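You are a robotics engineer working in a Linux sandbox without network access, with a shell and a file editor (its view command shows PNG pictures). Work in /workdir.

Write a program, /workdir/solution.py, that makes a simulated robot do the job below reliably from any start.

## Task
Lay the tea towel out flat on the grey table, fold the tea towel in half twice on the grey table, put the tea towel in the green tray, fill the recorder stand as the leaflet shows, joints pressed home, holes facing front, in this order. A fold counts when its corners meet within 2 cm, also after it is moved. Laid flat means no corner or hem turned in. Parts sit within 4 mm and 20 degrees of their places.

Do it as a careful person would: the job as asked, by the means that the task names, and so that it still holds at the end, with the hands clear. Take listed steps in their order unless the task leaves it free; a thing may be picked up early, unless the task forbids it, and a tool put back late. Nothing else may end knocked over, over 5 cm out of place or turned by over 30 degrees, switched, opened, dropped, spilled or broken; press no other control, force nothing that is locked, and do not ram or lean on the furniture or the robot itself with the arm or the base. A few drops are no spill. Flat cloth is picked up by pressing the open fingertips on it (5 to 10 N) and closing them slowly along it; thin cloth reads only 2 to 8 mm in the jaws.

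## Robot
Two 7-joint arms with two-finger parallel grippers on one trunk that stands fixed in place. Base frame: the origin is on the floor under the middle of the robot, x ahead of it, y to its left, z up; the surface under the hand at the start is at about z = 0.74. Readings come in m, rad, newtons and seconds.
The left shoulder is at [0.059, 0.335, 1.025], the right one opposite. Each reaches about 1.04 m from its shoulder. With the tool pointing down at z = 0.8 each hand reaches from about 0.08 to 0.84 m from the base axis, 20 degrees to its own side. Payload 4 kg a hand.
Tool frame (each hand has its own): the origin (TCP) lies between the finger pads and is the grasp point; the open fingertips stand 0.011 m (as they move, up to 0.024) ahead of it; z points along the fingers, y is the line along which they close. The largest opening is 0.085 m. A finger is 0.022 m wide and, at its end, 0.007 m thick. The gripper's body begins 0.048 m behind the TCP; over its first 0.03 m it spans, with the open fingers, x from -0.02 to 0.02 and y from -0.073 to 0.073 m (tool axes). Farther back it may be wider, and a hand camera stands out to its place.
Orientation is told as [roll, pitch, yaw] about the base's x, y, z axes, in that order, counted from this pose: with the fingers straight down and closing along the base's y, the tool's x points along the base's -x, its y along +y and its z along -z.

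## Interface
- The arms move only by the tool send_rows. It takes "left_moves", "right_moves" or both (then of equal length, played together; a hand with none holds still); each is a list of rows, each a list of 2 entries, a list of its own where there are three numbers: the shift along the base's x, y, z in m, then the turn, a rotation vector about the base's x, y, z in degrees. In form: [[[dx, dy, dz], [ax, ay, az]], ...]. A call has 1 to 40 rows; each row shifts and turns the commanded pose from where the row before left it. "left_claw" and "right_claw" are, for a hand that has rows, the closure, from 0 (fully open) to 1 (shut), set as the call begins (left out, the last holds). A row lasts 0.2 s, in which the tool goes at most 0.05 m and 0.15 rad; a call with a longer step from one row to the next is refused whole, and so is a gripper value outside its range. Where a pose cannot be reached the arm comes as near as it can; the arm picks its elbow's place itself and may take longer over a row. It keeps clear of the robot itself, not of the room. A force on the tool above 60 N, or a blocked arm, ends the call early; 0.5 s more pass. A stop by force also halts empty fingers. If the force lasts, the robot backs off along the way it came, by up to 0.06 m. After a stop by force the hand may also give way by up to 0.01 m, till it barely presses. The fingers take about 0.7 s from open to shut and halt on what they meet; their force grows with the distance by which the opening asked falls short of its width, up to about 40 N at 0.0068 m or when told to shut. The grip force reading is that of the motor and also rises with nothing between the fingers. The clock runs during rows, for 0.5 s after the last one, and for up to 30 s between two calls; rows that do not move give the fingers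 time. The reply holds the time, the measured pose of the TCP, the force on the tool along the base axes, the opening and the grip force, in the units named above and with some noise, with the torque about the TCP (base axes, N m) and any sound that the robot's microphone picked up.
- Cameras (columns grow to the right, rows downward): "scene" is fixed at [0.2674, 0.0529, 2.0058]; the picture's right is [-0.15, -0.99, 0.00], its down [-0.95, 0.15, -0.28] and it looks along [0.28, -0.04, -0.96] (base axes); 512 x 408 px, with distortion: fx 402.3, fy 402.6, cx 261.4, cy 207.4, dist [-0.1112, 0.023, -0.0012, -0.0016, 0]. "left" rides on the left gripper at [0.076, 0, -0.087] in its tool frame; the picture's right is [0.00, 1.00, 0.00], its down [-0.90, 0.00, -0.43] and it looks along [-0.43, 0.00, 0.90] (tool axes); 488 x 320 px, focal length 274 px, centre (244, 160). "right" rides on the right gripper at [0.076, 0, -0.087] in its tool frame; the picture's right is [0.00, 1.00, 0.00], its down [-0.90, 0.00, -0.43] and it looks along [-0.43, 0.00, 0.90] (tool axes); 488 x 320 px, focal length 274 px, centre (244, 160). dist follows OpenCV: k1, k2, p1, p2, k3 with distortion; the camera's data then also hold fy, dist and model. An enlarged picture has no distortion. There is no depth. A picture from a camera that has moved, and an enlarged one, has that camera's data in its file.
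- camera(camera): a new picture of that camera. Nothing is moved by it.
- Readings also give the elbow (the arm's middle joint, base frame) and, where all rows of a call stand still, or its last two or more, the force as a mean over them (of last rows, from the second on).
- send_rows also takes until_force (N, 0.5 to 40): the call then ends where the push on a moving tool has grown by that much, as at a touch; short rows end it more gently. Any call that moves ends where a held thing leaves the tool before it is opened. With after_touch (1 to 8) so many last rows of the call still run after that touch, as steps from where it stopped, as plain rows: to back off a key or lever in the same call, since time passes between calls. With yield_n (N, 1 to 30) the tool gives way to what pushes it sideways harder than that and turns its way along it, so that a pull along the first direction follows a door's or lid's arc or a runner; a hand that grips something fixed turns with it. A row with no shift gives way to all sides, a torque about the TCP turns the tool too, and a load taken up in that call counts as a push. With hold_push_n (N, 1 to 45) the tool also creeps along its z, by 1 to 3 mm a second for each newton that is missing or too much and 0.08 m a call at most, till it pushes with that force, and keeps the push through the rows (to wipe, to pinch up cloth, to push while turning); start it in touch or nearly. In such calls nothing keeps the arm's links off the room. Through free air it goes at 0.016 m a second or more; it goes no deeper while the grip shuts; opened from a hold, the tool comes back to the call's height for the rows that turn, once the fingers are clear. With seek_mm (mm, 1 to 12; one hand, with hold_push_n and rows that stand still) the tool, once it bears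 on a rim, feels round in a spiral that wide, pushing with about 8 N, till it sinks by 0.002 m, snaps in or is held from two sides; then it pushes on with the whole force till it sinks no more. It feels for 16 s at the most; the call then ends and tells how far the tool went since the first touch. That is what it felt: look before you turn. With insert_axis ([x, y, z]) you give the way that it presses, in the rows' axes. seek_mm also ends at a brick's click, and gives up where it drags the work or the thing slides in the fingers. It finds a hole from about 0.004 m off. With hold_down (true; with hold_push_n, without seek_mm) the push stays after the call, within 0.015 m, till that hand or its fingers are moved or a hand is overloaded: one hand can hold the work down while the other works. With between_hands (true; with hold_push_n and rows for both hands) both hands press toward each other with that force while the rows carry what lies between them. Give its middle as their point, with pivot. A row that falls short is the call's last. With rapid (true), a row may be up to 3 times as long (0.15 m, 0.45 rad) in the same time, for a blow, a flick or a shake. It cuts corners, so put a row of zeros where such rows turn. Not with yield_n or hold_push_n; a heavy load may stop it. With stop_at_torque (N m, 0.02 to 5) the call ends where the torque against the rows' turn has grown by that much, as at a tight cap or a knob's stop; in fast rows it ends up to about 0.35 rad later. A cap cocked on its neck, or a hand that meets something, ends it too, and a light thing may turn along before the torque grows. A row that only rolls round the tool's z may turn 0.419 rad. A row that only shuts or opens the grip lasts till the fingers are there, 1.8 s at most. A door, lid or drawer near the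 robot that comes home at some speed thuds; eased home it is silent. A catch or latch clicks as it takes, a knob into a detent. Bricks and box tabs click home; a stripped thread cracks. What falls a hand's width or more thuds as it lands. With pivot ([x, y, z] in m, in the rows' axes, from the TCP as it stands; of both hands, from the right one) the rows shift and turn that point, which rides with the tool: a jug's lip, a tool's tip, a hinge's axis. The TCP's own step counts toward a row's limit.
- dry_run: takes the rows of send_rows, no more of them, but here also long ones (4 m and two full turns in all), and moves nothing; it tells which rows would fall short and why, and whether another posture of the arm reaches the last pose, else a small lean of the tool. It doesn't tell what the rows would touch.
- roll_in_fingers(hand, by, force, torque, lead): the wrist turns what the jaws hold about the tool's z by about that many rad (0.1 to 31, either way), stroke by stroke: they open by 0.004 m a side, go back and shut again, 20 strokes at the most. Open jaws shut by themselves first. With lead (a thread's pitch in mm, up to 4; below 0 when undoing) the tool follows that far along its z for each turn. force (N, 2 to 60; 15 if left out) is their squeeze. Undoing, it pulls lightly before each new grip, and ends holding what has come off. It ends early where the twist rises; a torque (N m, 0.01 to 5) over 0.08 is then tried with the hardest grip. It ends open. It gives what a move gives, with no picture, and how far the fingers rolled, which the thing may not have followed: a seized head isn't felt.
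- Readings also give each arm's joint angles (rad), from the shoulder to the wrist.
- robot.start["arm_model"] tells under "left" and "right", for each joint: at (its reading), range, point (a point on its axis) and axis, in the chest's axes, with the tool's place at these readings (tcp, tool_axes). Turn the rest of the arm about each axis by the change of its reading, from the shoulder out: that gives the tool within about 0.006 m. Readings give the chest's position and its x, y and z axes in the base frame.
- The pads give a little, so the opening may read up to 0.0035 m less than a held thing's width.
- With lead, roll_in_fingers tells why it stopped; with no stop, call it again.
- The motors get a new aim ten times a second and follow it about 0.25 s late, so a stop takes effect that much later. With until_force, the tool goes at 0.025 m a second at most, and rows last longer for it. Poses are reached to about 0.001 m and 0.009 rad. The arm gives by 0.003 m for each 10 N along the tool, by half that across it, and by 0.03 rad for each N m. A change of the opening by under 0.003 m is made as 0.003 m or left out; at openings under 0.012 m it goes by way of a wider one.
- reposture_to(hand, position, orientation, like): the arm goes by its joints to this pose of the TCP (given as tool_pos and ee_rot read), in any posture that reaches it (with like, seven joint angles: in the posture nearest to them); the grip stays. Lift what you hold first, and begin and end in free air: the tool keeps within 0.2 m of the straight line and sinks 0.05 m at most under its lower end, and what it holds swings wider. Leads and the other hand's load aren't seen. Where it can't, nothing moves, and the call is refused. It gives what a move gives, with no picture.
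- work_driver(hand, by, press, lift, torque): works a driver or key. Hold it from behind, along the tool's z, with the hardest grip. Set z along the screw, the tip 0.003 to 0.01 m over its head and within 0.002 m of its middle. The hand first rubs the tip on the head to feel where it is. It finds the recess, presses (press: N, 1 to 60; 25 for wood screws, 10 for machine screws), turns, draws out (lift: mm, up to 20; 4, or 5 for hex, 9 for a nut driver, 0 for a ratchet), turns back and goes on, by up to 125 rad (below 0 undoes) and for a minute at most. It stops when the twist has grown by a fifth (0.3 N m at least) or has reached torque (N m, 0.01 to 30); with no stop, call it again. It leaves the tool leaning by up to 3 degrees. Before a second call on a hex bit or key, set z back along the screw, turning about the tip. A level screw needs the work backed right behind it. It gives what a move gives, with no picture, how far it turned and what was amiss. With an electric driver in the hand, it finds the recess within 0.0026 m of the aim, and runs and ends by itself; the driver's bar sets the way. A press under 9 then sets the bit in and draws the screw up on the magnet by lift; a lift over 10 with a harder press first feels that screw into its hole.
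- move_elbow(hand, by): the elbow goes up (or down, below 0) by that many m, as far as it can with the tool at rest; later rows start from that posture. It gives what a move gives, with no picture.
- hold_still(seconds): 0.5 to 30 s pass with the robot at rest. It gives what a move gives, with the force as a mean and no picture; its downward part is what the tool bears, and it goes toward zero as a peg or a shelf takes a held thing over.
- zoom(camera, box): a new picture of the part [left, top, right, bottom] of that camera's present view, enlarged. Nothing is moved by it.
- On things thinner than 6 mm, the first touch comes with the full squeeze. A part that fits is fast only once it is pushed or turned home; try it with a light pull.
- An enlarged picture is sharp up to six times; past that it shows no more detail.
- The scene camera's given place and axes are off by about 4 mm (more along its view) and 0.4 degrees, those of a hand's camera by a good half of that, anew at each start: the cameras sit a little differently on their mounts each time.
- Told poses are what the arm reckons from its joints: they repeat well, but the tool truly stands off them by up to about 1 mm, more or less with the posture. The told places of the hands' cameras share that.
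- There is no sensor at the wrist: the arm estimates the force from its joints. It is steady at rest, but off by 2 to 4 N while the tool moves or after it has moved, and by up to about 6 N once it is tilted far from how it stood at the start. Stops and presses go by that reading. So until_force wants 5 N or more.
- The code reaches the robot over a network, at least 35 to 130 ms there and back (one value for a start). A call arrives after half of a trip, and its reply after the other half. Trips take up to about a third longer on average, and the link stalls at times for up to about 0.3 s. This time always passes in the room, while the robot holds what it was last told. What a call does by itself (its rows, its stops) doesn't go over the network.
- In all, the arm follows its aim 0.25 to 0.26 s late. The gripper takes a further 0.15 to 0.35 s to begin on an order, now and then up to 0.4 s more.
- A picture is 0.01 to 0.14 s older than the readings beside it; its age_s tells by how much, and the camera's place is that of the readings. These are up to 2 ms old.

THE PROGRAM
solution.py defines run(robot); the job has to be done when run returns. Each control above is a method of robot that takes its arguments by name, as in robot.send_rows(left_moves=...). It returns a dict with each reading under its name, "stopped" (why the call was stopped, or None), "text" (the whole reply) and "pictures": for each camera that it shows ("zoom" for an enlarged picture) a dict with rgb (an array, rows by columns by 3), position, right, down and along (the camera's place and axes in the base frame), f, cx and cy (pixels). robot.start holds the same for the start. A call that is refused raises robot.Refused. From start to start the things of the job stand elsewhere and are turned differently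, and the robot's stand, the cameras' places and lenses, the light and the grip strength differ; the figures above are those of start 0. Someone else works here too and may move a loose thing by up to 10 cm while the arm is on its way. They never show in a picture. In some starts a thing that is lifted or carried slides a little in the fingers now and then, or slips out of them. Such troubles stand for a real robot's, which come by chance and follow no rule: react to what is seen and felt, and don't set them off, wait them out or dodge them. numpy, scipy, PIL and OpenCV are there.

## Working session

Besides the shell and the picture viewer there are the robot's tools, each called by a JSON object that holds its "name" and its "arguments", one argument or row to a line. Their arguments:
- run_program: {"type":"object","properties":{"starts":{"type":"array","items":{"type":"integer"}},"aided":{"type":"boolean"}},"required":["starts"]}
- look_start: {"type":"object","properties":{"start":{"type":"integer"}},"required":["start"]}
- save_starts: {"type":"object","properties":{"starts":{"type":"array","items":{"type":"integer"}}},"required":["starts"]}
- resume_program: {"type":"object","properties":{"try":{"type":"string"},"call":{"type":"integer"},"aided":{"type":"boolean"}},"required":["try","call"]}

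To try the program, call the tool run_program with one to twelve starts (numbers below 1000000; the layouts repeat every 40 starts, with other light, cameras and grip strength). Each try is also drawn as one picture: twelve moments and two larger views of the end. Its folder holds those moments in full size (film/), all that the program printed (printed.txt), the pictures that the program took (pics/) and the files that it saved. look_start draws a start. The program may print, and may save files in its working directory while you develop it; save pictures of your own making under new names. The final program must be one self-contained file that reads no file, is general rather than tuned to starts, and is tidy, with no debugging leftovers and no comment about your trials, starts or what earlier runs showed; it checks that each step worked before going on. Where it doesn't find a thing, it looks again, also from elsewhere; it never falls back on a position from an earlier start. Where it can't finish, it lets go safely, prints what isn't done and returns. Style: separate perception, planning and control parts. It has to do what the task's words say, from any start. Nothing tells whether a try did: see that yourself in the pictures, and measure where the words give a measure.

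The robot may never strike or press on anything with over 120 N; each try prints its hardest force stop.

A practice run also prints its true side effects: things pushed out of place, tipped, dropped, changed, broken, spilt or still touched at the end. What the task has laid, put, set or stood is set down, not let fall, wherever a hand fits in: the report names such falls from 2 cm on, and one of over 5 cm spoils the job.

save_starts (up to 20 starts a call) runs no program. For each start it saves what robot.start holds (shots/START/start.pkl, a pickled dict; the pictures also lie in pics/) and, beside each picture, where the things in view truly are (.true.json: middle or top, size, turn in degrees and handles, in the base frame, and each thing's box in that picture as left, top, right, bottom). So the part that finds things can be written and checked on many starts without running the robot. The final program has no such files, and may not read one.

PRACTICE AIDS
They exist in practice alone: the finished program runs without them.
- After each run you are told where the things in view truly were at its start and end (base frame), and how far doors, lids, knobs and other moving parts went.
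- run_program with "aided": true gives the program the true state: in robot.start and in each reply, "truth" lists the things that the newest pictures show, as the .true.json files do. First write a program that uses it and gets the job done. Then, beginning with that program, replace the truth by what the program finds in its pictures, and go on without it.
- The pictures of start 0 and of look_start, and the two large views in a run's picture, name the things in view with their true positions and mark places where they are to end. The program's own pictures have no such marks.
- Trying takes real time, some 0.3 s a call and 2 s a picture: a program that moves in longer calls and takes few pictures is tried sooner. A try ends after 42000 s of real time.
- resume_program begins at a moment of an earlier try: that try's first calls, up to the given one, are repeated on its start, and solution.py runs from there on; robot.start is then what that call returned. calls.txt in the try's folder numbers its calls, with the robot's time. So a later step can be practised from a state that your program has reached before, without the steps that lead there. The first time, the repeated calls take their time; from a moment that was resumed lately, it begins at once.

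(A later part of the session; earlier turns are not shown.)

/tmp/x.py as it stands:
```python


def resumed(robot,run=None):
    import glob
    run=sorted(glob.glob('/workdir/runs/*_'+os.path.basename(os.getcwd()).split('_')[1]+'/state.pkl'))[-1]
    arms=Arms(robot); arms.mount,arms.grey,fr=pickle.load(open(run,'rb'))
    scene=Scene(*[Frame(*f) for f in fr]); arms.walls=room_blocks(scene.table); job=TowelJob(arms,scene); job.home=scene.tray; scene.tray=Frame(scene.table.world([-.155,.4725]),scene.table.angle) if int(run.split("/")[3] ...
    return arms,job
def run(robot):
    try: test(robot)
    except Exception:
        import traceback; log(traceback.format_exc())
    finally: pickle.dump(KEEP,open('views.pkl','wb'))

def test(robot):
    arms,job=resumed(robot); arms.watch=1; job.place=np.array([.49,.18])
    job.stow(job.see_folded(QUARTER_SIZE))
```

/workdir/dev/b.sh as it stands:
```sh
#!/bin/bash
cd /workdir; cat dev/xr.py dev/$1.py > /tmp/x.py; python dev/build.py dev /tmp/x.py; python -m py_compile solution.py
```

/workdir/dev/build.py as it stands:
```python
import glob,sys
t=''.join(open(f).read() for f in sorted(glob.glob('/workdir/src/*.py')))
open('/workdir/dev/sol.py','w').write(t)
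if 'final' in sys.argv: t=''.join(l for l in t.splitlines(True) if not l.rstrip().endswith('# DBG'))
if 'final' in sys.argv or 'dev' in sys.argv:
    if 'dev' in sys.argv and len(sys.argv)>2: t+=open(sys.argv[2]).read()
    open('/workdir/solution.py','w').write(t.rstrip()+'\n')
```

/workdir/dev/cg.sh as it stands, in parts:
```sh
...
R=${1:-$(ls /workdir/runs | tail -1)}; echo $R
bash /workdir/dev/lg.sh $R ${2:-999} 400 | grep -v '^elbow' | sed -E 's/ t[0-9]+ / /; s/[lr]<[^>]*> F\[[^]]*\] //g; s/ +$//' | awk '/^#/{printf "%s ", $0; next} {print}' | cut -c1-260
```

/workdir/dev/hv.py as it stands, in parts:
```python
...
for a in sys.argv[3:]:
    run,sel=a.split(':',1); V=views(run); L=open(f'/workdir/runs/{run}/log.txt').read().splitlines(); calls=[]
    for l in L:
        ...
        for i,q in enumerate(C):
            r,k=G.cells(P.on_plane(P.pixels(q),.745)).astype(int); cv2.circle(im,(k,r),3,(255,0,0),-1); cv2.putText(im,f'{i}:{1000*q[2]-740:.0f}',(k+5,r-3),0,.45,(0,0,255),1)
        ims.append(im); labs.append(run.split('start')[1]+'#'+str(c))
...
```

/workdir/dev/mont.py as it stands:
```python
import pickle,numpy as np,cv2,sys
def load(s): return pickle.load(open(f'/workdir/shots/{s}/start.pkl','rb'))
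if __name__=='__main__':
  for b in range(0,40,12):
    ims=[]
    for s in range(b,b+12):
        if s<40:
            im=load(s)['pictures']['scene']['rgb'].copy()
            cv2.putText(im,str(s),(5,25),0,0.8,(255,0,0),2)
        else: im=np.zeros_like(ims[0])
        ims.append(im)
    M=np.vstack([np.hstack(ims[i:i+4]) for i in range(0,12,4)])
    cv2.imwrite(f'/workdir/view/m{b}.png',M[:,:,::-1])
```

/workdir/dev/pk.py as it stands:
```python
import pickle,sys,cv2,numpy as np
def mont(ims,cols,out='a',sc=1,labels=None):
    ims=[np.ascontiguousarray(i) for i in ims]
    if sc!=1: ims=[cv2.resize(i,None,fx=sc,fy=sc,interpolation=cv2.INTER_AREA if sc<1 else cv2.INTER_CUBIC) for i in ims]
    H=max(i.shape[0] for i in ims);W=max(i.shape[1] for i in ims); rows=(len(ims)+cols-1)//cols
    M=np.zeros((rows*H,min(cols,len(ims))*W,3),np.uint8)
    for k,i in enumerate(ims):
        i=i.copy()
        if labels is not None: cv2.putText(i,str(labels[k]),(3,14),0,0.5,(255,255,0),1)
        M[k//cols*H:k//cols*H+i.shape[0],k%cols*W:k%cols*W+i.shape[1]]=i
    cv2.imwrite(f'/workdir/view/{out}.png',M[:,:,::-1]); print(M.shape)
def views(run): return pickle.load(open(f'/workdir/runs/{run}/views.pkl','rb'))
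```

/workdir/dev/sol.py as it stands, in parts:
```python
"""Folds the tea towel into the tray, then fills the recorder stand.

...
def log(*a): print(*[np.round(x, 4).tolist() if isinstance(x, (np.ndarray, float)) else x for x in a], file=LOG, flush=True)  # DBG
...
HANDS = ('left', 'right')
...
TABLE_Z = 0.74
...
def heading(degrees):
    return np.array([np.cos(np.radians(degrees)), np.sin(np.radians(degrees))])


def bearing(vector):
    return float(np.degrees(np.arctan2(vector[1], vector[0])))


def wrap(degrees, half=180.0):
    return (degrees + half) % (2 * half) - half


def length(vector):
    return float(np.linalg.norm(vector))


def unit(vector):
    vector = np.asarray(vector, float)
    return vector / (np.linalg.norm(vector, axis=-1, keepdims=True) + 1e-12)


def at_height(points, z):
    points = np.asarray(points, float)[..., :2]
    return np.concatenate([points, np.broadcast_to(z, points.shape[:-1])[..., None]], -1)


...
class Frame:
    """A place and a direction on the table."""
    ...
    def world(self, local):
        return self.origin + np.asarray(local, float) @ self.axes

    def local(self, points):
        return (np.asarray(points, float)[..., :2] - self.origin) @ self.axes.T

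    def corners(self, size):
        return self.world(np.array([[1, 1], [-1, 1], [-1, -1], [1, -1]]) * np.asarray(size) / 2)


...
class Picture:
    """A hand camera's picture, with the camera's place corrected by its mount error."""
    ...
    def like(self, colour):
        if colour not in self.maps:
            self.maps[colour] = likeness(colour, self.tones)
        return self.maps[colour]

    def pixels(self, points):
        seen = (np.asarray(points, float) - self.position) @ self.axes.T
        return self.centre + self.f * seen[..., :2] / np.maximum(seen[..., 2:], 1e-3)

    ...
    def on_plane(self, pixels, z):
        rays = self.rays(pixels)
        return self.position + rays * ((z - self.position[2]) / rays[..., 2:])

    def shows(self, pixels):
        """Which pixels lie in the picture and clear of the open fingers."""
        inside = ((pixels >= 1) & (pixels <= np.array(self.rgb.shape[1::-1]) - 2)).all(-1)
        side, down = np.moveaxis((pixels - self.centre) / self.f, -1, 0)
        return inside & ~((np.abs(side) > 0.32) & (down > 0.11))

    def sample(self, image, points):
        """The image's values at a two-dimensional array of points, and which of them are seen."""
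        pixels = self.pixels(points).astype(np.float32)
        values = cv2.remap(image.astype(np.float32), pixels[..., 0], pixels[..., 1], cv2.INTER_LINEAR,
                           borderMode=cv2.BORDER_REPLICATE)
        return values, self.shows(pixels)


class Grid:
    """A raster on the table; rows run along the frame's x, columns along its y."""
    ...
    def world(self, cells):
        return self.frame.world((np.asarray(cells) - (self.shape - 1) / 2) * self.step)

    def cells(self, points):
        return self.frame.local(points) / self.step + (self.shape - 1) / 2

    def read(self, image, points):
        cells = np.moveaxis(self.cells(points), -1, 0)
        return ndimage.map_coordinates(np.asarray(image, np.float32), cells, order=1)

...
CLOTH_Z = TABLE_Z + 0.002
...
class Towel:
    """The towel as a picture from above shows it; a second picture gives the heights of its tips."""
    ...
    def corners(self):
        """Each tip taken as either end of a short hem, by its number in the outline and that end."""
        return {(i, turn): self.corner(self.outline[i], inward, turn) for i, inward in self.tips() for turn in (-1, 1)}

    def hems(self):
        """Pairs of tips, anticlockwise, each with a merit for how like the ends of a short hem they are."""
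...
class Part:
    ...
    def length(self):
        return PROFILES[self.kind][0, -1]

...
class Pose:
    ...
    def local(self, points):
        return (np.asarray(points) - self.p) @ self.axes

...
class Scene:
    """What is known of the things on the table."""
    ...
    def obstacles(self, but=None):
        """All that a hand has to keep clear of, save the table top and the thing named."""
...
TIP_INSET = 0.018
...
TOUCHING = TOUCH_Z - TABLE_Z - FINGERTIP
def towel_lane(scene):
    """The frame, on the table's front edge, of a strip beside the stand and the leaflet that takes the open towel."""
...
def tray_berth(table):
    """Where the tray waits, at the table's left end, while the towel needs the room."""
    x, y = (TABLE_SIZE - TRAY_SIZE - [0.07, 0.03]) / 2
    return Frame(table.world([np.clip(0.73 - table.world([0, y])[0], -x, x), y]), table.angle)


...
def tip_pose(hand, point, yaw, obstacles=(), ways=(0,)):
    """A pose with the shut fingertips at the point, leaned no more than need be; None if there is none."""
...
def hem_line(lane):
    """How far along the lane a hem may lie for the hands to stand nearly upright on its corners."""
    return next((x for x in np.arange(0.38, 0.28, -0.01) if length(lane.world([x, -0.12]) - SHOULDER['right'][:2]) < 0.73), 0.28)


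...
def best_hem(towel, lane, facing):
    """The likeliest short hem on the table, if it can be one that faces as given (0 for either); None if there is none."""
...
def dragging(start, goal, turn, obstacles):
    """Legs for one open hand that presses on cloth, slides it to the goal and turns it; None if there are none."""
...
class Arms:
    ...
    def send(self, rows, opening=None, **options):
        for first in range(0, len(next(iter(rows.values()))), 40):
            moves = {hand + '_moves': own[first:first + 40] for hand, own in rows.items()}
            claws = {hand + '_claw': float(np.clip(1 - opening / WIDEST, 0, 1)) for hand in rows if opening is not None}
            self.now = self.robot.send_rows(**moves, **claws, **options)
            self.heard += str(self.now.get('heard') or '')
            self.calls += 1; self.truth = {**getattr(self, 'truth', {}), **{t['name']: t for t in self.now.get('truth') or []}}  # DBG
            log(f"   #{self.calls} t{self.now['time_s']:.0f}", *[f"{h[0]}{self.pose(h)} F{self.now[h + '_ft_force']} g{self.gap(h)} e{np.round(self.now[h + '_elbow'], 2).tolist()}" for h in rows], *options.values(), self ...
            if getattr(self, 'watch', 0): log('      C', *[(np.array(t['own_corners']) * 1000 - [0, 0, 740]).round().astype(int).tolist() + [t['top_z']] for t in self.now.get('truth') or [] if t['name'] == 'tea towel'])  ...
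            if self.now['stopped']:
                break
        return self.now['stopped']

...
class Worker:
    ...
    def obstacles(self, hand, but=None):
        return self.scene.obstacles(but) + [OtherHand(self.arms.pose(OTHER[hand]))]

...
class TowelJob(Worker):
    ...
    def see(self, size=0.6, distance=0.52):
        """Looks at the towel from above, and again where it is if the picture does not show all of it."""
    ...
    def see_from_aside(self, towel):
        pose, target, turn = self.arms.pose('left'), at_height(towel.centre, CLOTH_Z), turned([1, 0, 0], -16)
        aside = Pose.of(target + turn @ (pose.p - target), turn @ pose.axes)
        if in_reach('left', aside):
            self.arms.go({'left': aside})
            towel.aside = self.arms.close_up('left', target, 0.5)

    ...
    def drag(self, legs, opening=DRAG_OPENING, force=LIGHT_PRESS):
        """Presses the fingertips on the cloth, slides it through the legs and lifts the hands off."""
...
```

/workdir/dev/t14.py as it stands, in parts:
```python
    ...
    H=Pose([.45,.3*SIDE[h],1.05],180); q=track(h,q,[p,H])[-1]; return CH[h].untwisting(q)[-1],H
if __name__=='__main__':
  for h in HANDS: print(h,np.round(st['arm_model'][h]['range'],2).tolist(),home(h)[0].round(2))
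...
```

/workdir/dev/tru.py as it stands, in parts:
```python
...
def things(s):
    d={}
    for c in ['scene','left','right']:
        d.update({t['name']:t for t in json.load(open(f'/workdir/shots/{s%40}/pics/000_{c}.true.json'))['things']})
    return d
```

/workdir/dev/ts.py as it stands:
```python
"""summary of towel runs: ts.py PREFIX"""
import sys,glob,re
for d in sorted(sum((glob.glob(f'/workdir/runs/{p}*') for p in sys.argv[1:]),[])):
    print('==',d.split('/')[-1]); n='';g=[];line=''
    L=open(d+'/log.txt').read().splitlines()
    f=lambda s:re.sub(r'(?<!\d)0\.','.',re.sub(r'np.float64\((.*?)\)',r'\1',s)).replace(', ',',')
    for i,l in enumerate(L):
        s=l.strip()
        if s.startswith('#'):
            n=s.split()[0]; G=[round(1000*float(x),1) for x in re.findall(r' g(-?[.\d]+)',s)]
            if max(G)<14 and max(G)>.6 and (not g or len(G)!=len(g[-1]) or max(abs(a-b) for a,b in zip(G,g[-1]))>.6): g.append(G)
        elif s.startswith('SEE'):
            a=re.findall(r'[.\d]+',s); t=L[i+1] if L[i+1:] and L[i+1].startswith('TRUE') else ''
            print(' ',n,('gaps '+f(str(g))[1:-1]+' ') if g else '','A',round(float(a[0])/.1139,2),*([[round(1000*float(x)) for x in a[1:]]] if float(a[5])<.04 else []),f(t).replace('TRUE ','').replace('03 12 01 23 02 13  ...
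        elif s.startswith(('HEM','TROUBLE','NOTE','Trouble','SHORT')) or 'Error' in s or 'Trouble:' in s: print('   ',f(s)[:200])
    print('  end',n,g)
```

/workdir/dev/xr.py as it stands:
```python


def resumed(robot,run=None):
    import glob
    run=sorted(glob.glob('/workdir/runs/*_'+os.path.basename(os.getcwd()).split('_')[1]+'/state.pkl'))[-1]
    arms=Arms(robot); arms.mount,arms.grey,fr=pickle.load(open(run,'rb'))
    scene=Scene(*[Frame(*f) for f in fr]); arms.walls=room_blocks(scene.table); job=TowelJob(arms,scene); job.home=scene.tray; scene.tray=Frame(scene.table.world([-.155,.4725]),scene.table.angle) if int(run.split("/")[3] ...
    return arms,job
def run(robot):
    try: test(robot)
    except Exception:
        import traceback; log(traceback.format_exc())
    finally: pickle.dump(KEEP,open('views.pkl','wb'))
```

```bash
cd /workdir/dev && cat > heaps2.py <<'E'
import sys,glob; sys.path.insert(0,'/workdir/dev')
from pk import *; from sol import *; from tru import things
from mont import load
ims=[];labs=[]
runs={}
for f in sorted(glob.glob('/workdir/runs/*/views.pkl')):
    s=int(f.split('start')[1].split('/')[0])%40
    if int(f.split('/')[3][:3]) in (23,28,29,35,36,59,70,73,31,32,33,34): runs.setdefault(s,[]).append(f)
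for s in range(40):
    t=things(s).get('tea towel')
    if not t: continue
    C=np.array(t['own_corners']); cen=np.array(t['centre'])
    c=[load(s)['pictures'][h] for h in HANDS]
    for f in runs.get(s,[])[-1:]:
        V=pickle.load(open(f,'rb')); V=V[0] if isinstance(V,tuple) else V; c+=[v for v in V[:8] if 'rgb' in v]
    G=Grid(Frame(cen[:2],180),(.36,.3),.0012)
    P=max((Picture(v) for v in c),key=lambda P:P.shows(P.pixels(at_height(G.points,.75))).mean()-.3*length(P.position[:2]-cen[:2]))
    if P.shows(P.pixels(at_height(G.points,.75))).mean()<.6: continue
    im=np.ascontiguousarray(P.sample(P.rgb,at_height(G.points,.745))[0].astype(np.uint8))
    for i,q in enumerate(C):
        r,k=G.cells(P.on_plane(P.pixels(q),.745)).astype(int); cv2.circle(im,(k,r),3,(255,0,0),-1); cv2.putText(im,f'{i}:{1000*q[2]-740:.0f}',(k+5,r-3),0,.4,(0,0,255),1)
    ims.append(im); labs.append(s)
mont(ims,7,labels=labs)
E
python heaps2.py
```

```text
(1800, 1750, 3)
```

View /workdir/view/a.png

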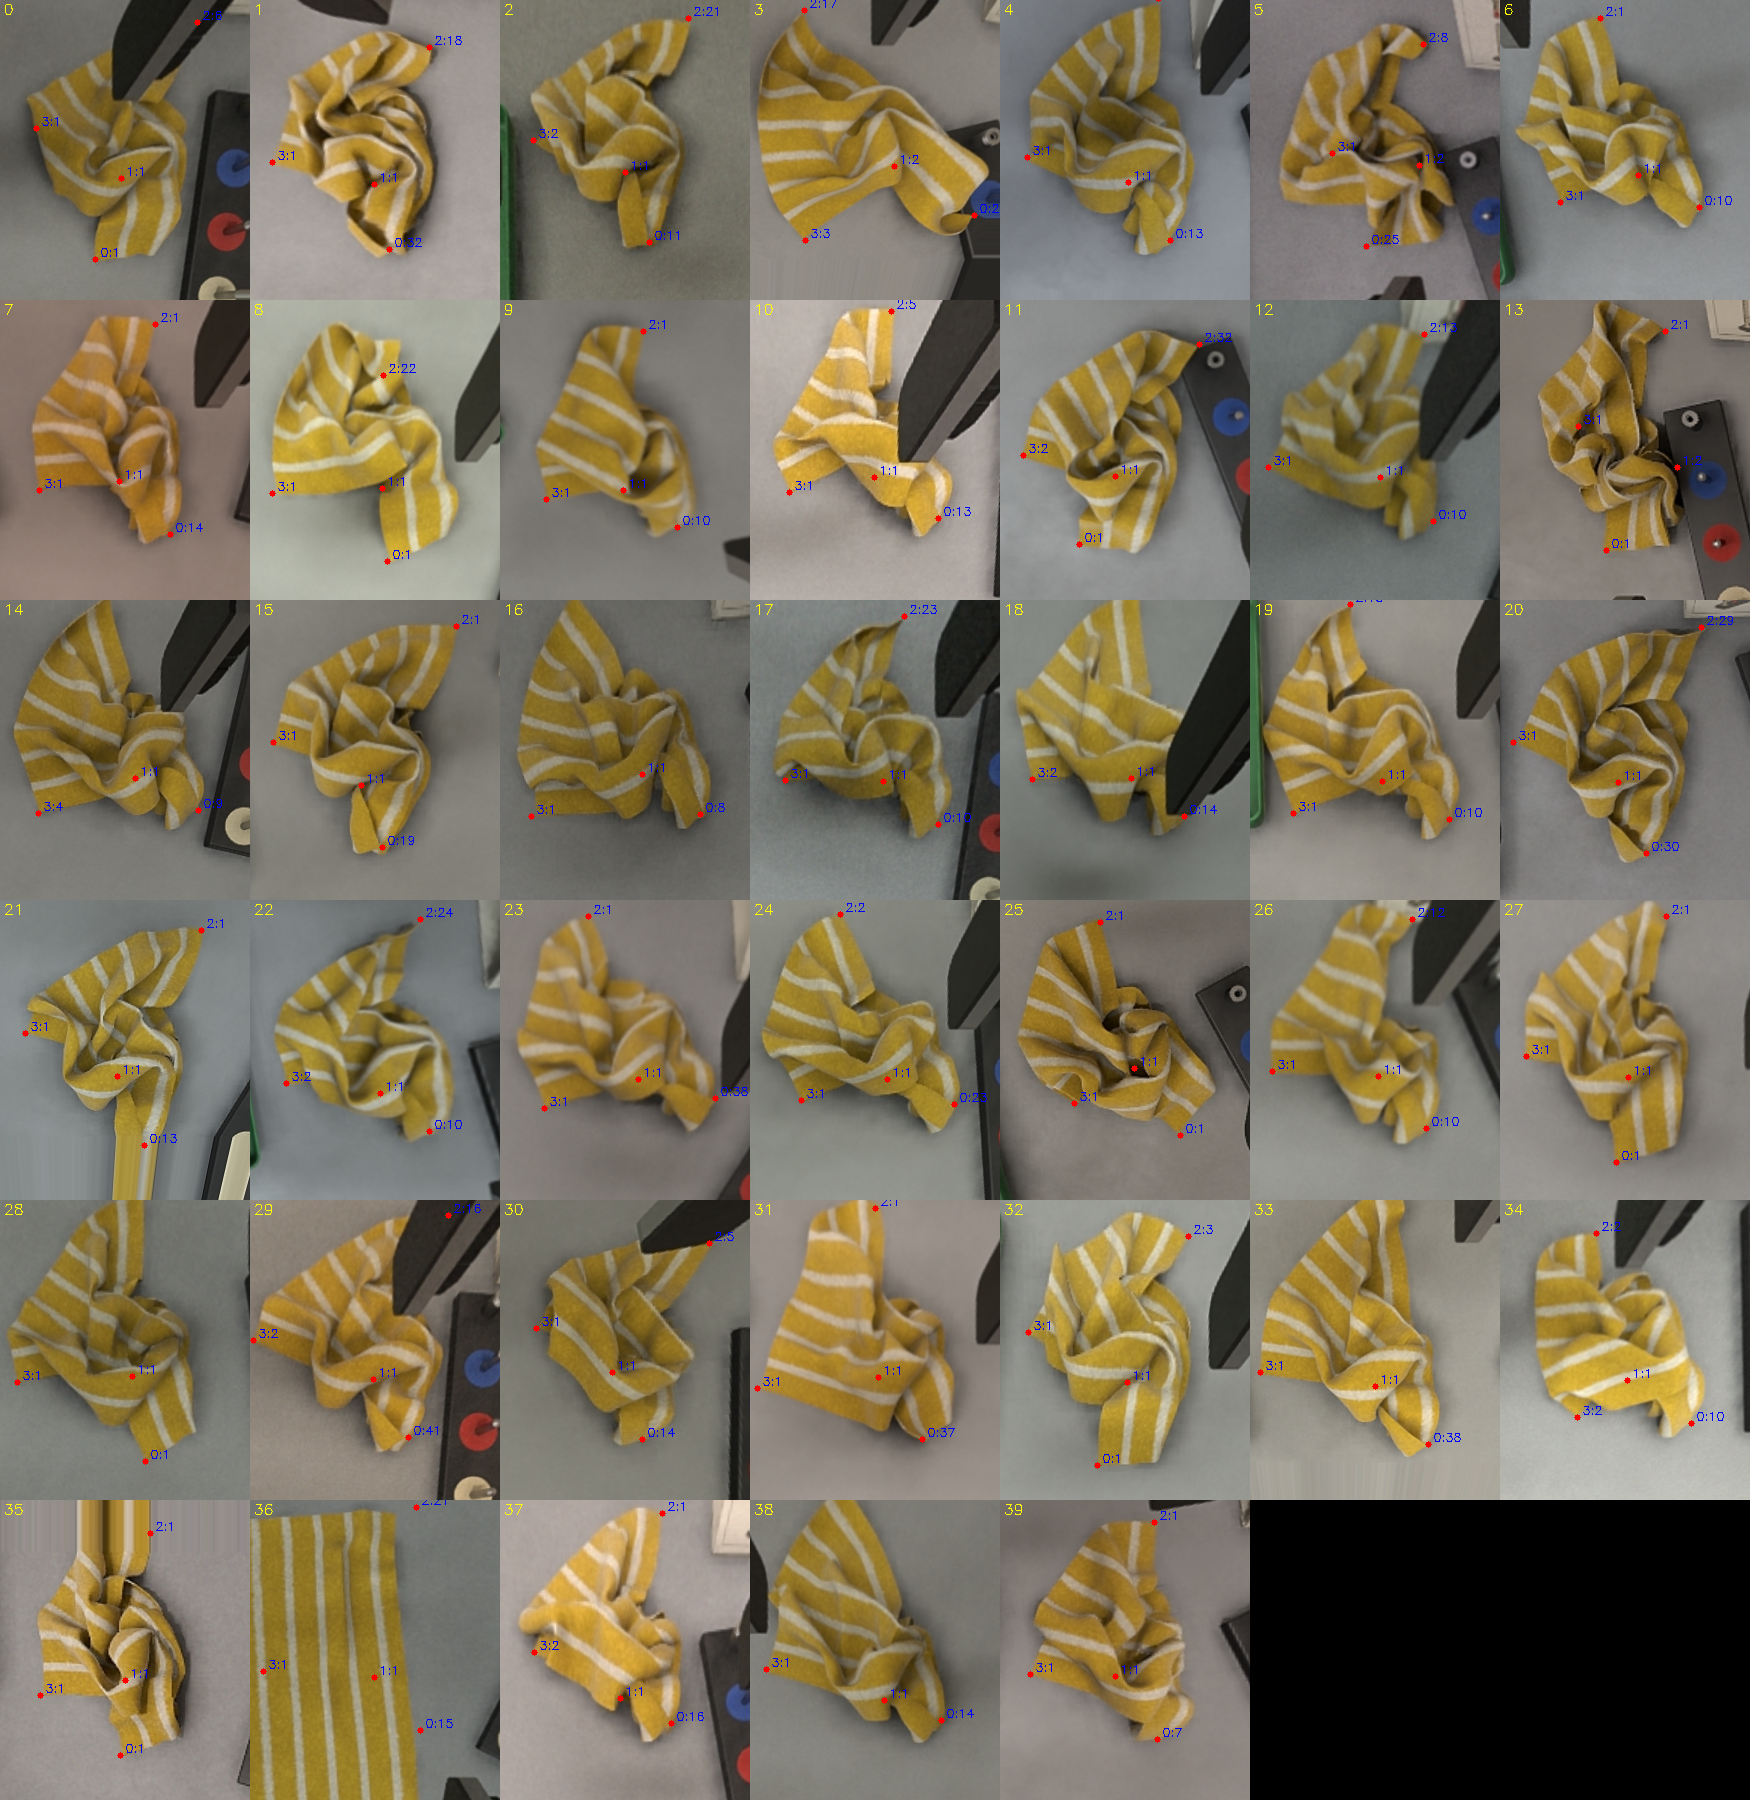

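```bash
cd /workdir/dev; cat > t19.py <<'E'
import sys,re; sys.path.insert(0,'/workdir/dev')
from pk import *
from sol import *
def states(run):
    V=views(run); L=open(f'/workdir/runs/{run}/log.txt').read().splitlines(); 
    fr=pickle.load(open(sorted(__import__('glob').glob('/workdir/runs/*_'+run.split('_')[1]+'/state.pkl'))[-1],'rb'))[2]; sc=Scene(*[Frame(*f) for f in fr[:5]]); sc.tray=tray_berth(sc.table); lane=towel_lane(sc)
    for l in L:
        if l.strip().startswith('#'): n=int(l.split()[0][1:])
        if l.startswith('SEE'): c=n+1
        if l.startswith('HEM'):
            i=next(i for i,v in enumerate(V) if v['call']==c); P,A=(Picture(v,v['mount'],v['grey']) for v in V[i:i+2]); T=V[i]['truth'].get('tea towel')
            yield c,sc,lane,Towel([P],Frame(np.array(T['centre'][:2]),lane.angle),A if V[i+1]['call']<=c+2 else None),np.array(T['own_corners'])
if __name__=='__main__':
  for run in sys.argv[1:]:
    for c,sc,lane,tw,C in states(run):
        who=lambda k:'%d@%d s%.2f f%.2f'%(np.linalg.norm(C[:,:2]-k.tip,axis=1).argmin(),1000*np.linalg.norm(C[:,:2]-k.tip,axis=1).min(),k.sharp,k.free)
        print(run[9:],c,' || '.join('%.2f %s, %s c%d a%d'%(m,who(b),who(a),1000*length(a.tip-b.tip),wrap(bearing(b.tip-a.tip)-90-lane.angle)) for m,a,b in sorted(tw.hems(),key=lambda h:-h[0])[:3]).replace('0.','.'))
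E
python t19.py 073_start13 073_start5 073_start17 073_start22 073_start30 073_start9 070_start1 070_start13 070_start30
```

```text
13 38 .87 3@60 s.79 f.75, 2@1 s.48 f.35 c166 a32 || .53 1@46 s.09 f-.45, 0@2 s.84 f.48 c159 a-111 || .06 0@48 s-.01 f-.27, 2@74 s.47 f.32 c247 a91
13 47 .97 3@66 s.76 f.65, 2@0 s.61 f.66 c193 a4 || .69 1@6 s.47 f.13, 0@4 s.82 f.69 c154 a-105 || .64 3@81 s.35 f.02, 2@0 s.61 f.66 c253 a34
13 58 .96 3@54 s.69 f.40, 2@7 s.67 f.59 c216 a7 || .79 3@98 s.53 f.31, 2@7 s.67 f.59 c256 a37 || .62 1@5 s.40 f.10, 0@4 s.82 f.69 c153 a-105
5 38 .98 3@84 s.69 f.41, 2@5 s.52 f.32 c259 a45 || .82 3@65 s.50 f-.25, 2@5 s.52 f.32 c225 a36 || .67 3@109 s.75 f.72, 2@5 s.52 f.32 c150 a9
5 49 1.02 2@51 s.21 f-.13, 0@1 s.81 f.48 c217 a-102 || .94 2@16 s.33 f-.12, 0@1 s.81 f.48 c184 a-104 || .91 1@2 s.50 f.32, 0@1 s.81 f.48 c164 a-115
5 62 .79 1@8 s.59 f.42, 0@1 s.80 f.55 c174 a-122 || .76 3@70 s.34 f.03, 2@1 s.55 f.42 c252 a20 || .14 2@116 s.76 f.54, 1@0 s.32 f.29 c212 a-24
17 37 .81 3@21 s.52 f.45, 2@7 s.50 f.36 c211 a54 || .58 3@3 s.08 f-.17, 2@7 s.50 f.36 c214 a60 || .06 2@8 s.20 f.06, 0@27 s.47 f.16 c245 a-76
17 48 .73 3@50 s.49 f.22, 2@5 s.40 f.21 c267 a26 || .70 3@27 s.50 f.33, 2@5 s.40 f.21 c245 a10 || .33 3@27 s.50 f.33, 2@43 s.03 f-.26 c254 a0
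22 37 .68 3@5 s.29 f-.07, 2@8 s.39 f.28 c229 a53 || .35 3@46 s.16 f.07, 2@8 s.39 f.28 c214 a41 || .32 1@57 s.23 f.10, 2@8 s.39 f.28 c223 a68
22 48 1.35 3@0 s.81 f.69, 2@1 s.54 f.44 c287 a5 || .41 2@3 s.18 f.18, 0@3 s.83 f.82 c216 a-89 || -.80 3@0 s.81 f.69, 1@51 s-.26 f-.32 c318 a-13
22 78 1.33 3@0 s.83 f.66, 2@3 s.50 f.56 c288 a-2 || .77 1@9 s.66 f.64, 0@27 s.31 f.18 c266 a171 || -.32 3@40 s-.69 f-.69, 2@3 s.50 f.56 c293 a5
30 36 .62 3@32 s.13 f-.23, 2@4 s.54 f.52 c244 a35 || .38 0@14 s.36 f.16, 3@84 s.42 f.11 c226 a111 || -.06 3@32 s.13 f-.23, 2@64 s.20 f-.05 c199 a48
30 47 .94 3@42 s.62 f.30, 2@3 s.45 f.39 c298 a1 || .25 2@3 s.25 f.15, 0@1 s.80 f.75 c249 a-128 || -.17 0@63 s.76 f.65, 3@41 s.09 f-.16 c265 a138
30 77 1.11 1@35 s.57 f.58, 0@12 s.74 f.72 c251 a178 || .74 3@39 s.52 f.30, 2@7 s.42 f.19 c275 a0 || .70 3@39 s.52 f.30, 2@66 s.38 f.17 c203 a1
30 93 .92 1@4 s.56 f.57, 0@28 s.36 f.16 c296 a162 || .89 3@37 s.48 f.25, 2@69 s.62 f.49 c209 a0 || .88 1@4 s.56 f.57, 0@5 s.32 f.34 c290 a168
30 104 1.34 1@4 s.56 f.56, 0@3 s.78 f.76 c291 a-175 || .79 3@34 s.42 f.21, 2@7 s.47 f.57 c301 a13 || -.58 3@53 s-.85 f-.64, 2@7 s.47 f.57 c231 a3
9 37 1.21 3@2 s.67 f.40, 2@1 s.54 f.52 c233 a63 || .47 3@2 s.67 f.40, 2@74 s.20 f.07 c201 a81 || -.06 3@2 s.67 f.40, 2@46 s-.53 f-.49 c218 a75
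9 48 1.10 3@2 s.82 f.77, 2@2 s.27 f.29 c287 a-1 || -.35 2@1 s.25 f.15, 0@28 s.40 f.13 c182 a-107 || -.98 0@27 s-.00 f.09, 3@1 s.27 f.20 c290 a142
9 76 1.37 1@14 s.78 f.77, 0@2 s.79 f.79 c258 a-167 || 1.00 3@1 s.81 f.80, 2@2 s.39 f.17 c268 a-2 || .44 3@1 s.81 f.80, 2@68 s.23 f-.14 c200 a2
9 87 1.41 1@15 s.80 f.80, 0@3 s.81 f.80 c258 a-176 || 1.31 3@1 s.80 f.78, 2@5 s.50 f.51 c293 a0 || 1.21 3@1 s.80 f.78, 2@68 s.81 f.74 c219 a1
1 38 1.33 3@3 s.79 f.60, 2@2 s.54 f.48 c232 a30 || .95 3@3 s.79 f.60, 2@73 s.56 f.42 c197 a47 || .44 3@3 s.79 f.60, 2@40 s-.16 f-.27 c219 a40
1 49 1.35 3@3 s.81 f.78, 2@2 s.54 f.40 c291 a0 || .13 2@0 s.23 f.19, 0@2 s.79 f.63 c268 a-98 || -.13 2@0 s.23 f.19, 0@43 s.44 f.11 c243 a-91
1 76 1.38 1@11 s.62 f.66, 0@18 s.76 f.66 c292 a-179 || 1.09 3@2 s.82 f.75, 2@4 s.26 f.40 c293 a0 || -.67 2@3 s.31 f.28, 1@12 s.22 f.23 c298 a-84
13 39 .88 3@58 s.81 f.77, 2@4 s.46 f.30 c164 a31 || .34 1@46 s.07 f-.47, 0@4 s.87 f.46 c158 a-111 || .11 3@58 s.81 f.77, 1@39 s.04 f-.09 c154 a-14
13 49 .97 3@60 s.78 f.69, 2@4 s.59 f.64 c194 a2 || .52 3@81 s.27 f-.09, 2@4 s.59 f.64 c249 a32 || -.05 2@4 s.27 f.28, 0@4 s.85 f.70 c253 a-101
13 60 .86 3@52 s.73 f.49, 2@3 s.53 f.36 c210 a1 || .75 3@84 s.53 f.26, 2@3 s.53 f.36 c279 a25 || .13 2@4 s.32 f.19, 0@3 s.85 f.67 c246 a-100
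13 71 .88 3@55 s.69 f.26, 2@9 s.59 f.53 c206 a5 || .85 3@84 s.44 f.10, 2@9 s.59 f.53 c254 a31 || -.07 3@84 s.44 f.10, 3@87 s-.11 f-.11 c166 a41
13 82 .76 3@58 s.75 f.45, 2@2 s.41 f.22 c211 a6 || .58 3@87 s.38 f.10, 2@2 s.41 f.22 c255 a32 || -.38 2@2 s.10 f.07, 0@3 s.85 f.64 c260 a-85
13 96 .74 3@56 s.75 f.47, 2@3 s.39 f.17 c212 a5 || .55 3@86 s.38 f.12, 2@3 s.39 f.17 c254 a32 || -.34 3@56 s.75 f.47, 1@3 s.26 f-.22 c293 a-20
13 107 .74 3@58 s.75 f.55, 2@0 s.39 f.18 c210 a7 || .50 3@87 s.35 f.07, 2@0 s.39 f.18 c256 a33 || -.44 3@58 s.75 f.55, 1@3 s.25 f-.23 c295 a-20
13 121 .72 3@57 s.76 f.56, 2@1 s.35 f.10 c210 a6 || .46 3@86 s.34 f.10, 2@1 s.35 f.10 c256 a33 || -.34 3@57 s.76 f.56, 1@3 s.25 f-.23 c295 a-20
13 132 .72 3@57 s.75 f.56, 2@2 s.37 f.12 c211 a7 || .49 3@86 s.35 f.08, 2@2 s.37 f.12 c258 a33 || -.40 3@57 s.75 f.56, 1@2 s.25 f-.22 c295 a-20
13 146 .74 3@56 s.76 f.55, 2@2 s.37 f.14 c211 a7 || .49 3@86 s.34 f.09, 2@2 s.37 f.14 c258 a34 || -.41 3@56 s.76 f.55, 1@2 s.26 f-.21 c295 a-20
13 157 .70 3@55 s.77 f.57, 2@1 s.34 f.08 c210 a7 || .46 3@85 s.35 f.10, 2@1 s.34 f.08 c257 a34 || -.40 3@55 s.77 f.57, 1@3 s.26 f-.19 c296 a-20
13 171 .69 3@54 s.76 f.56, 2@2 s.33 f.06 c209 a7 || .45 3@85 s.35 f.12, 2@2 s.33 f.06 c256 a33 || -.40 3@54 s.76 f.56, 1@3 s.26 f-.22 c294 a-20
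30 37 .68 3@32 s.14 f-.23, 2@4 s.54 f.52 c243 a35 || .36 0@14 s.36 f.15, 3@84 s.40 f.11 c225 a111 || -.08 3@32 s.14 f-.23, 2@65 s.18 f-.06 c198 a48
30 48 .98 3@52 s.69 f.41, 2@3 s.43 f.39 c294 a2 || .72 3@55 s.69 f.57, 2@3 s.43 f.39 c212 a-14 || .25 2@2 s.24 f.12, 0@1 s.81 f.72 c246 a-129
30 75 1.26 1@9 s.58 f.59, 0@11 s.68 f.68 c291 a179 || .79 3@50 s.56 f.33, 2@5 s.44 f.37 c276 a0 || .40 3@59 s.56 f.26, 2@5 s.44 f.37 c167 a-3
30 91 1.02 1@4 s.56 f.57, 0@14 s.46 f.23 c294 a164 || .85 3@49 s.63 f.35, 2@1 s.43 f.44 c277 a0 || .48 3@59 s.65 f.43, 2@1 s.43 f.44 c168 a-2
30 102 1.32 1@4 s.55 f.56, 0@2 s.77 f.74 c295 a167 || .89 3@70 s.40 f.09, 2@30 s.69 f.30 c271 a6 || .76 3@56 s.68 f.34, 2@30 s.69 f.30 c176 a-15
30 129 .62 1@5 s.54 f.55, 0@0 s.68 f.20 c179 a129 || -.08 1@5 s.54 f.55, 3@116 s-.02 f-.24 c259 a100 || -.13 3@110 s-.15 f-.62, 2@21 s.42 f.23 c262 a-4
30 142 .76 1@5 s.54 f.56, 0@1 s.82 f.25 c178 a140 || -.16 1@5 s.54 f.56, 0@65 s-.10 f-.22 c221 a126 || -.54 1@5 s.54 f.56, 3@129 s-.73 f-.64 c261 a113
30 152 .79 1@5 s.54 f.56, 0@2 s.84 f.39 c180 a130 || -.35 1@5 s.54 f.56, 0@144 s-.09 f-.38 c281 a103 || -.75 3@136 s-.97 f-1.09, 2@12 s.52 f.49 c314 a-6
30 164 .77 1@5 s.54 f.58, 0@3 s.83 f.33 c184 a54 || .62 3@111 s.58 f.23, 2@2 s.44 f.16 c152 a-65 || .15 3@111 s.58 f.23, 2@113 s.04 f-.28 c175 a-104
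30 174 .78 1@4 s.56 f.59, 0@3 s.82 f.34 c184 a8 || .41 3@118 s.60 f.31, 2@79 s.21 f-.12 c176 a-153 || -.33 1@4 s.56 f.59, 3@142 s-.11 f-.44 c274 a-19
30 185 1.38 1@4 s.58 f.62, 0@5 s.80 f.72 c293 a0 || -.66 1@4 s.58 f.62, 0@127 s-.19 f-.27 c308 a-23 || -1.36 0@127 s-1.03 f-1.16, 2@5 s-.13 f-.25 c225 a-129
30 212 1.42 1@4 s.58 f.63, 0@3 s.84 f.72 c286 a0 || 1.28 3@19 s.68 f.68, 2@14 s.61 f.65 c291 a179 || .00 1@4 s.58 f.63, 0@53 s-.38 f-.79 c235 a0
```

```bash
cd /workdir && python dev/hv.py 7 .62 073_start30:0:7 070_start30:4:11; python dev/ts.py 073_start30 070_start30 | grep -v HEM | cut -c1-150
```

```text
(546, 1736, 3)
== 070_start30
  #36 gaps [2.7]  A 0.27 [147, 139, 172, 263, 31, 27] open .28 top .802 [181,191,87,229,251,106]
  #47  A 0.32 open .35 top .801 [225,147,116,248,250,160]
  #74 gaps [10.5,9.7],[3.2,2.3],[10.1,10.5]  A 0.71 [260, 301, 286, 291, 20, 70] open .72 top .762 [324,308,289,222,460,341]
  #90  A 0.88 [277, 330, 293, 377, 20, 27] open .89 top .762 [344,389,290,226,481,408]
  #101  A 0.71 [250, 291, 300, 309, 31, 57] open .72 top .775 [276,294,293,247,438,339]
  #128 gaps [10.5,9.7],[3.2,2.3],[10.1,10.5]  A 0.46 [223, 199, 205, 314, 25, 59] open .45 top .78 [147,290,175,184,331,166]
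  #141  A 0.48 open .48 top .775 [145,298,174,219,364,156]
  #151  A 0.51 open .51 top .775 [153,345,176,241,394,158]
  #163  A 0.44 open .45 top .783 [149,352,180,223,358,152]
  #173  A 0.43 [226, 299, 220, 157, 26, 68] open .45 top .784 [145,313,180,193,326,151]
  #184  A 0.56 [287, 312, 238, 204, 36, 84] open .58 top .781 [198,334,293,197,352,176]
  #211 gaps [6.7,9.7],[2.1,2.3],[10.1,10.5]  A 0.72 [285, 277, 292, 284, 4, 8] open .73 top .75 [318,292,285,275,406,420]
    TROUBLE the towel does not lie flat
    NOTE ['the towel does not lie folded in the tray (the towel does not lie flat)']
  end #235 [[2.7]]
== 073_start30
  #35 gaps [2.7]  A 0.27 [148, 141, 170, 263, 31, 25] open .28 top .802 [181,191,87,229,251,106]
  #46  A 0.33 open .35 top .8 [237,151,113,263,254,177]
  #76 gaps [8.4,8.8],[2.7,2.7],[7.1,10.7]  A 0.64 [245, 304, 236, 293, 28, 30] open .67 top .779 [329,338,241,238,435,385]
  #92  A 0.94 [283, 358, 293, 384, 21, 16] open .93 top .765 [364,392,291,249,483,444]
  #103  A 0.98 [288, 384, 291, 386, 29, 7] open .96 top .754 [366,385,290,273,488,450]
  #133 gaps [9.7,6.7],[2.3,2.3],[10.5,10.5]  A 1.0 [293, 388, 288, 389, 6, 7] open .98 top .763 [378,392,291,282,492,467]
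  #143  A 1.01 [295, 389, 293, 393, 8, 3] open 1.0 top .764 [379,395,294,283,492,474]
  #165 gaps [12.0,12.0],[2.3,4.0],[2.3,2.7]  A 0.51 [295, 195, 295, 194, 4, 1] open .5 top .751 [4,6,292,293,295,290]
  #175  A 0.51 [195, 297, 194, 296, 4, 1] open .51 top .751 [5,7,292,294,296,290]
  #207 gaps [12.8,10.1],[4.0,4.0]  A 0.25 [199, 150, 204, 135, 14, 10] open .27 top .758 [13,14,22,19,33,9]
  #216  A 0.25 [133, 199, 152, 204, 12, 3] open .27 top .758 [13,14,23,20,34,10]
  #239 gaps [12.8],[6.3],[4.8]  A 0.26 [139, 195, 145, 214, 15, 9] open .26 top .767 [6,11,18,21,24,13]
    TROUBLE the corners do not meet
    NOTE ['the towel does not lie folded in the tray (the corners do not meet)']
  end #250 [[3.2]]
```

View /workdir/view/a.png

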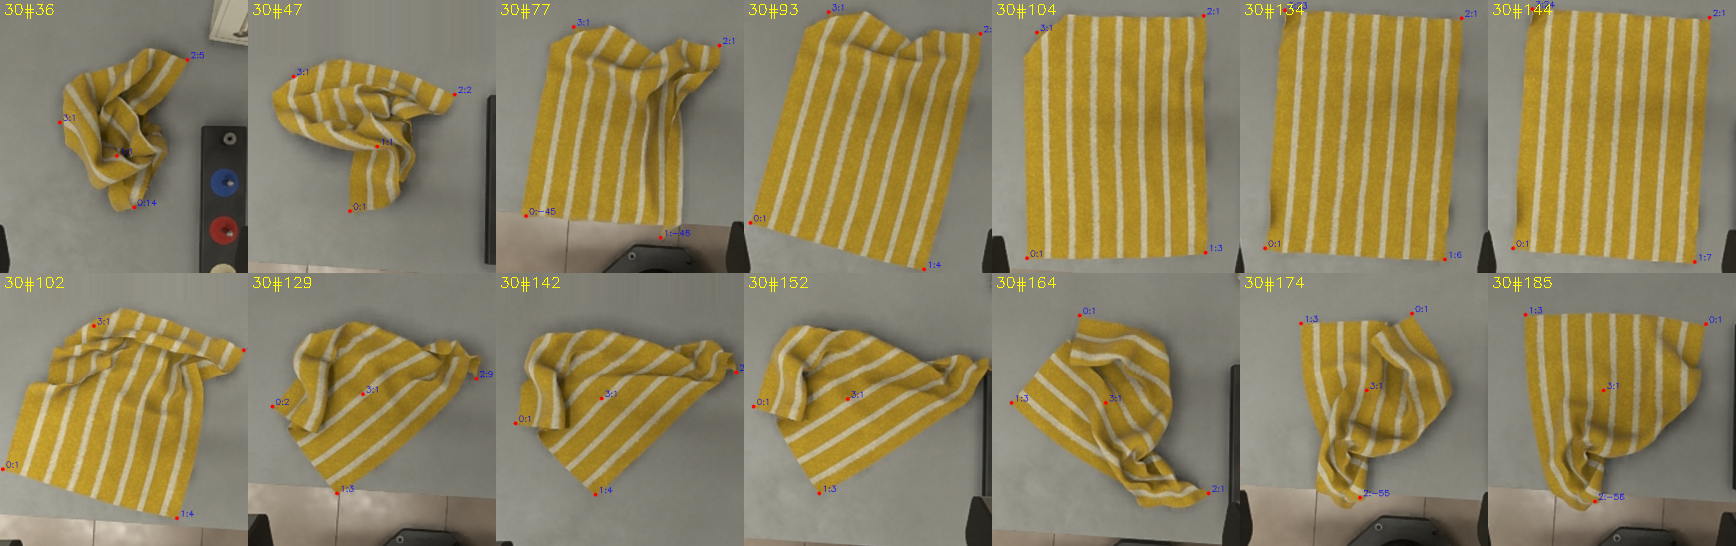

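```bash
cd /workdir/dev && python - <<'E'
from pk import *; from sol import *
for run,c in (('073_start30',144),('073_start9',101),('073_start22',101)):
    V=views(run); v=min((v for v in V if v['hand']=='left'),key=lambda v:abs(v['call']-c)); P=Picture(v,v['mount'],v['grey']); T=v['truth']['tea towel']; C=np.array(T['own_corners'])
    a,b=(C[0]*.7+C[3]*.3),(C[1]*.7+C[2]*.3); u=unit(b-a); s=np.arange(-.02,.32,.0002); y=P.sample(P.like('yellow'),at_height(a+s[:,None]*u,CLOTH_Z)[None])[0][0]>.5
    e=s[1:][np.diff(y.astype(int))!=0]*1000; print(run,v['call'],e.round(1).tolist())
E
cat > x6.py <<'E'

def test(robot):
    arms,job=resumed(robot); arms.watch=1; lane=job.lane
    towel=job.see(); job.see_from_aside(towel); ob=job.scene.obstacles(); hem=best_hem(towel,lane,1); c=hem.corners['right']
    shift=lane.world([.3,.02])-c.tip; log('NOTE',lane.local(c.tip),shift)
    job.drag(dragging(towel.centre,towel.centre+shift,0,ob))
    towel=job.see(); job.see_from_aside(towel); hem=best_hem(towel,lane,1); c=hem.corners['right']
    a=c.tip+(TIP_INSET+min(c.height,.02)/2)*heading(c.inward); b=lane.world([hem_line(lane)+.04,-.15]); log('NOTE',lane.local(a),lane.local(b))
    turn=np.clip(wrap(bearing(a-b)+25-c.inward),-60,60)
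    job.drag([{'right':tip_pose('right',at_height(p[:2],TABLE_Z+TOUCHING),p[2],ob,(0,-30,30))} for p in np.linspace((*a,180-turn),(*b,180),4)],0)
    job.place=towel.centre; towel=job.see(); job.see_from_aside(towel); log('HEM')
E
./b.sh x6; for s in 17 30 13 5; do sed -n '30,38p' ../runs/073_start$s/calls.txt | cut -c1-50 | tr '\n' '|'; echo; done
```

```text
073_start30 144 [-3.8, 25.2, 35.8, 64.2, 75.0, 105.2, 116.0, 144.8, 155.2, 184.0, 194.6, 223.2, 233.0, 261.6, 272.6, 291.6]
073_start9 101 [-3.8, 23.8, 35.4, 62.4, 73.8, 102.4, 113.6, 141.4, 152.6, 180.2, 192.2, 219.8, 230.6, 258.0, 269.6, 287.8]
073_start22 101 [0.2, 27.2, 39.8, 66.8]
30 58.8 s send_rows|31 62.0 s send_rows|32 63.2 s send_rows|33 64.4 s send_rows|34 68.4 s send_rows|35 68.5 s camera|36 72.1 s send_rows|37 72.2 s zoom|38 73.7 s send_rows|
30 57.7 s send_rows|31 58.9 s send_rows|32 60.2 s send_rows|33 64.4 s send_rows|34 64.5 s camera|35 68.2 s send_rows|36 68.3 s zoom|37 69.7 s send_rows|38 69.8 s zoom|
30 57.4 s send_rows|31 58.8 s send_rows|32 61.8 s send_rows|33 63.0 s send_rows|34 64.5 s send_rows|35 68.5 s send_rows|36 68.7 s camera|37 71.6 s send_rows|38 71.8 s zoom|
30 55.2 s send_rows|31 56.5 s send_rows|32 60.1 s send_rows|33 61.2 s send_rows|34 62.4 s send_rows|35 66.5 s send_rows|36 66.6 s camera|37 69.5 s send_rows|38 69.6 s zoom|
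```

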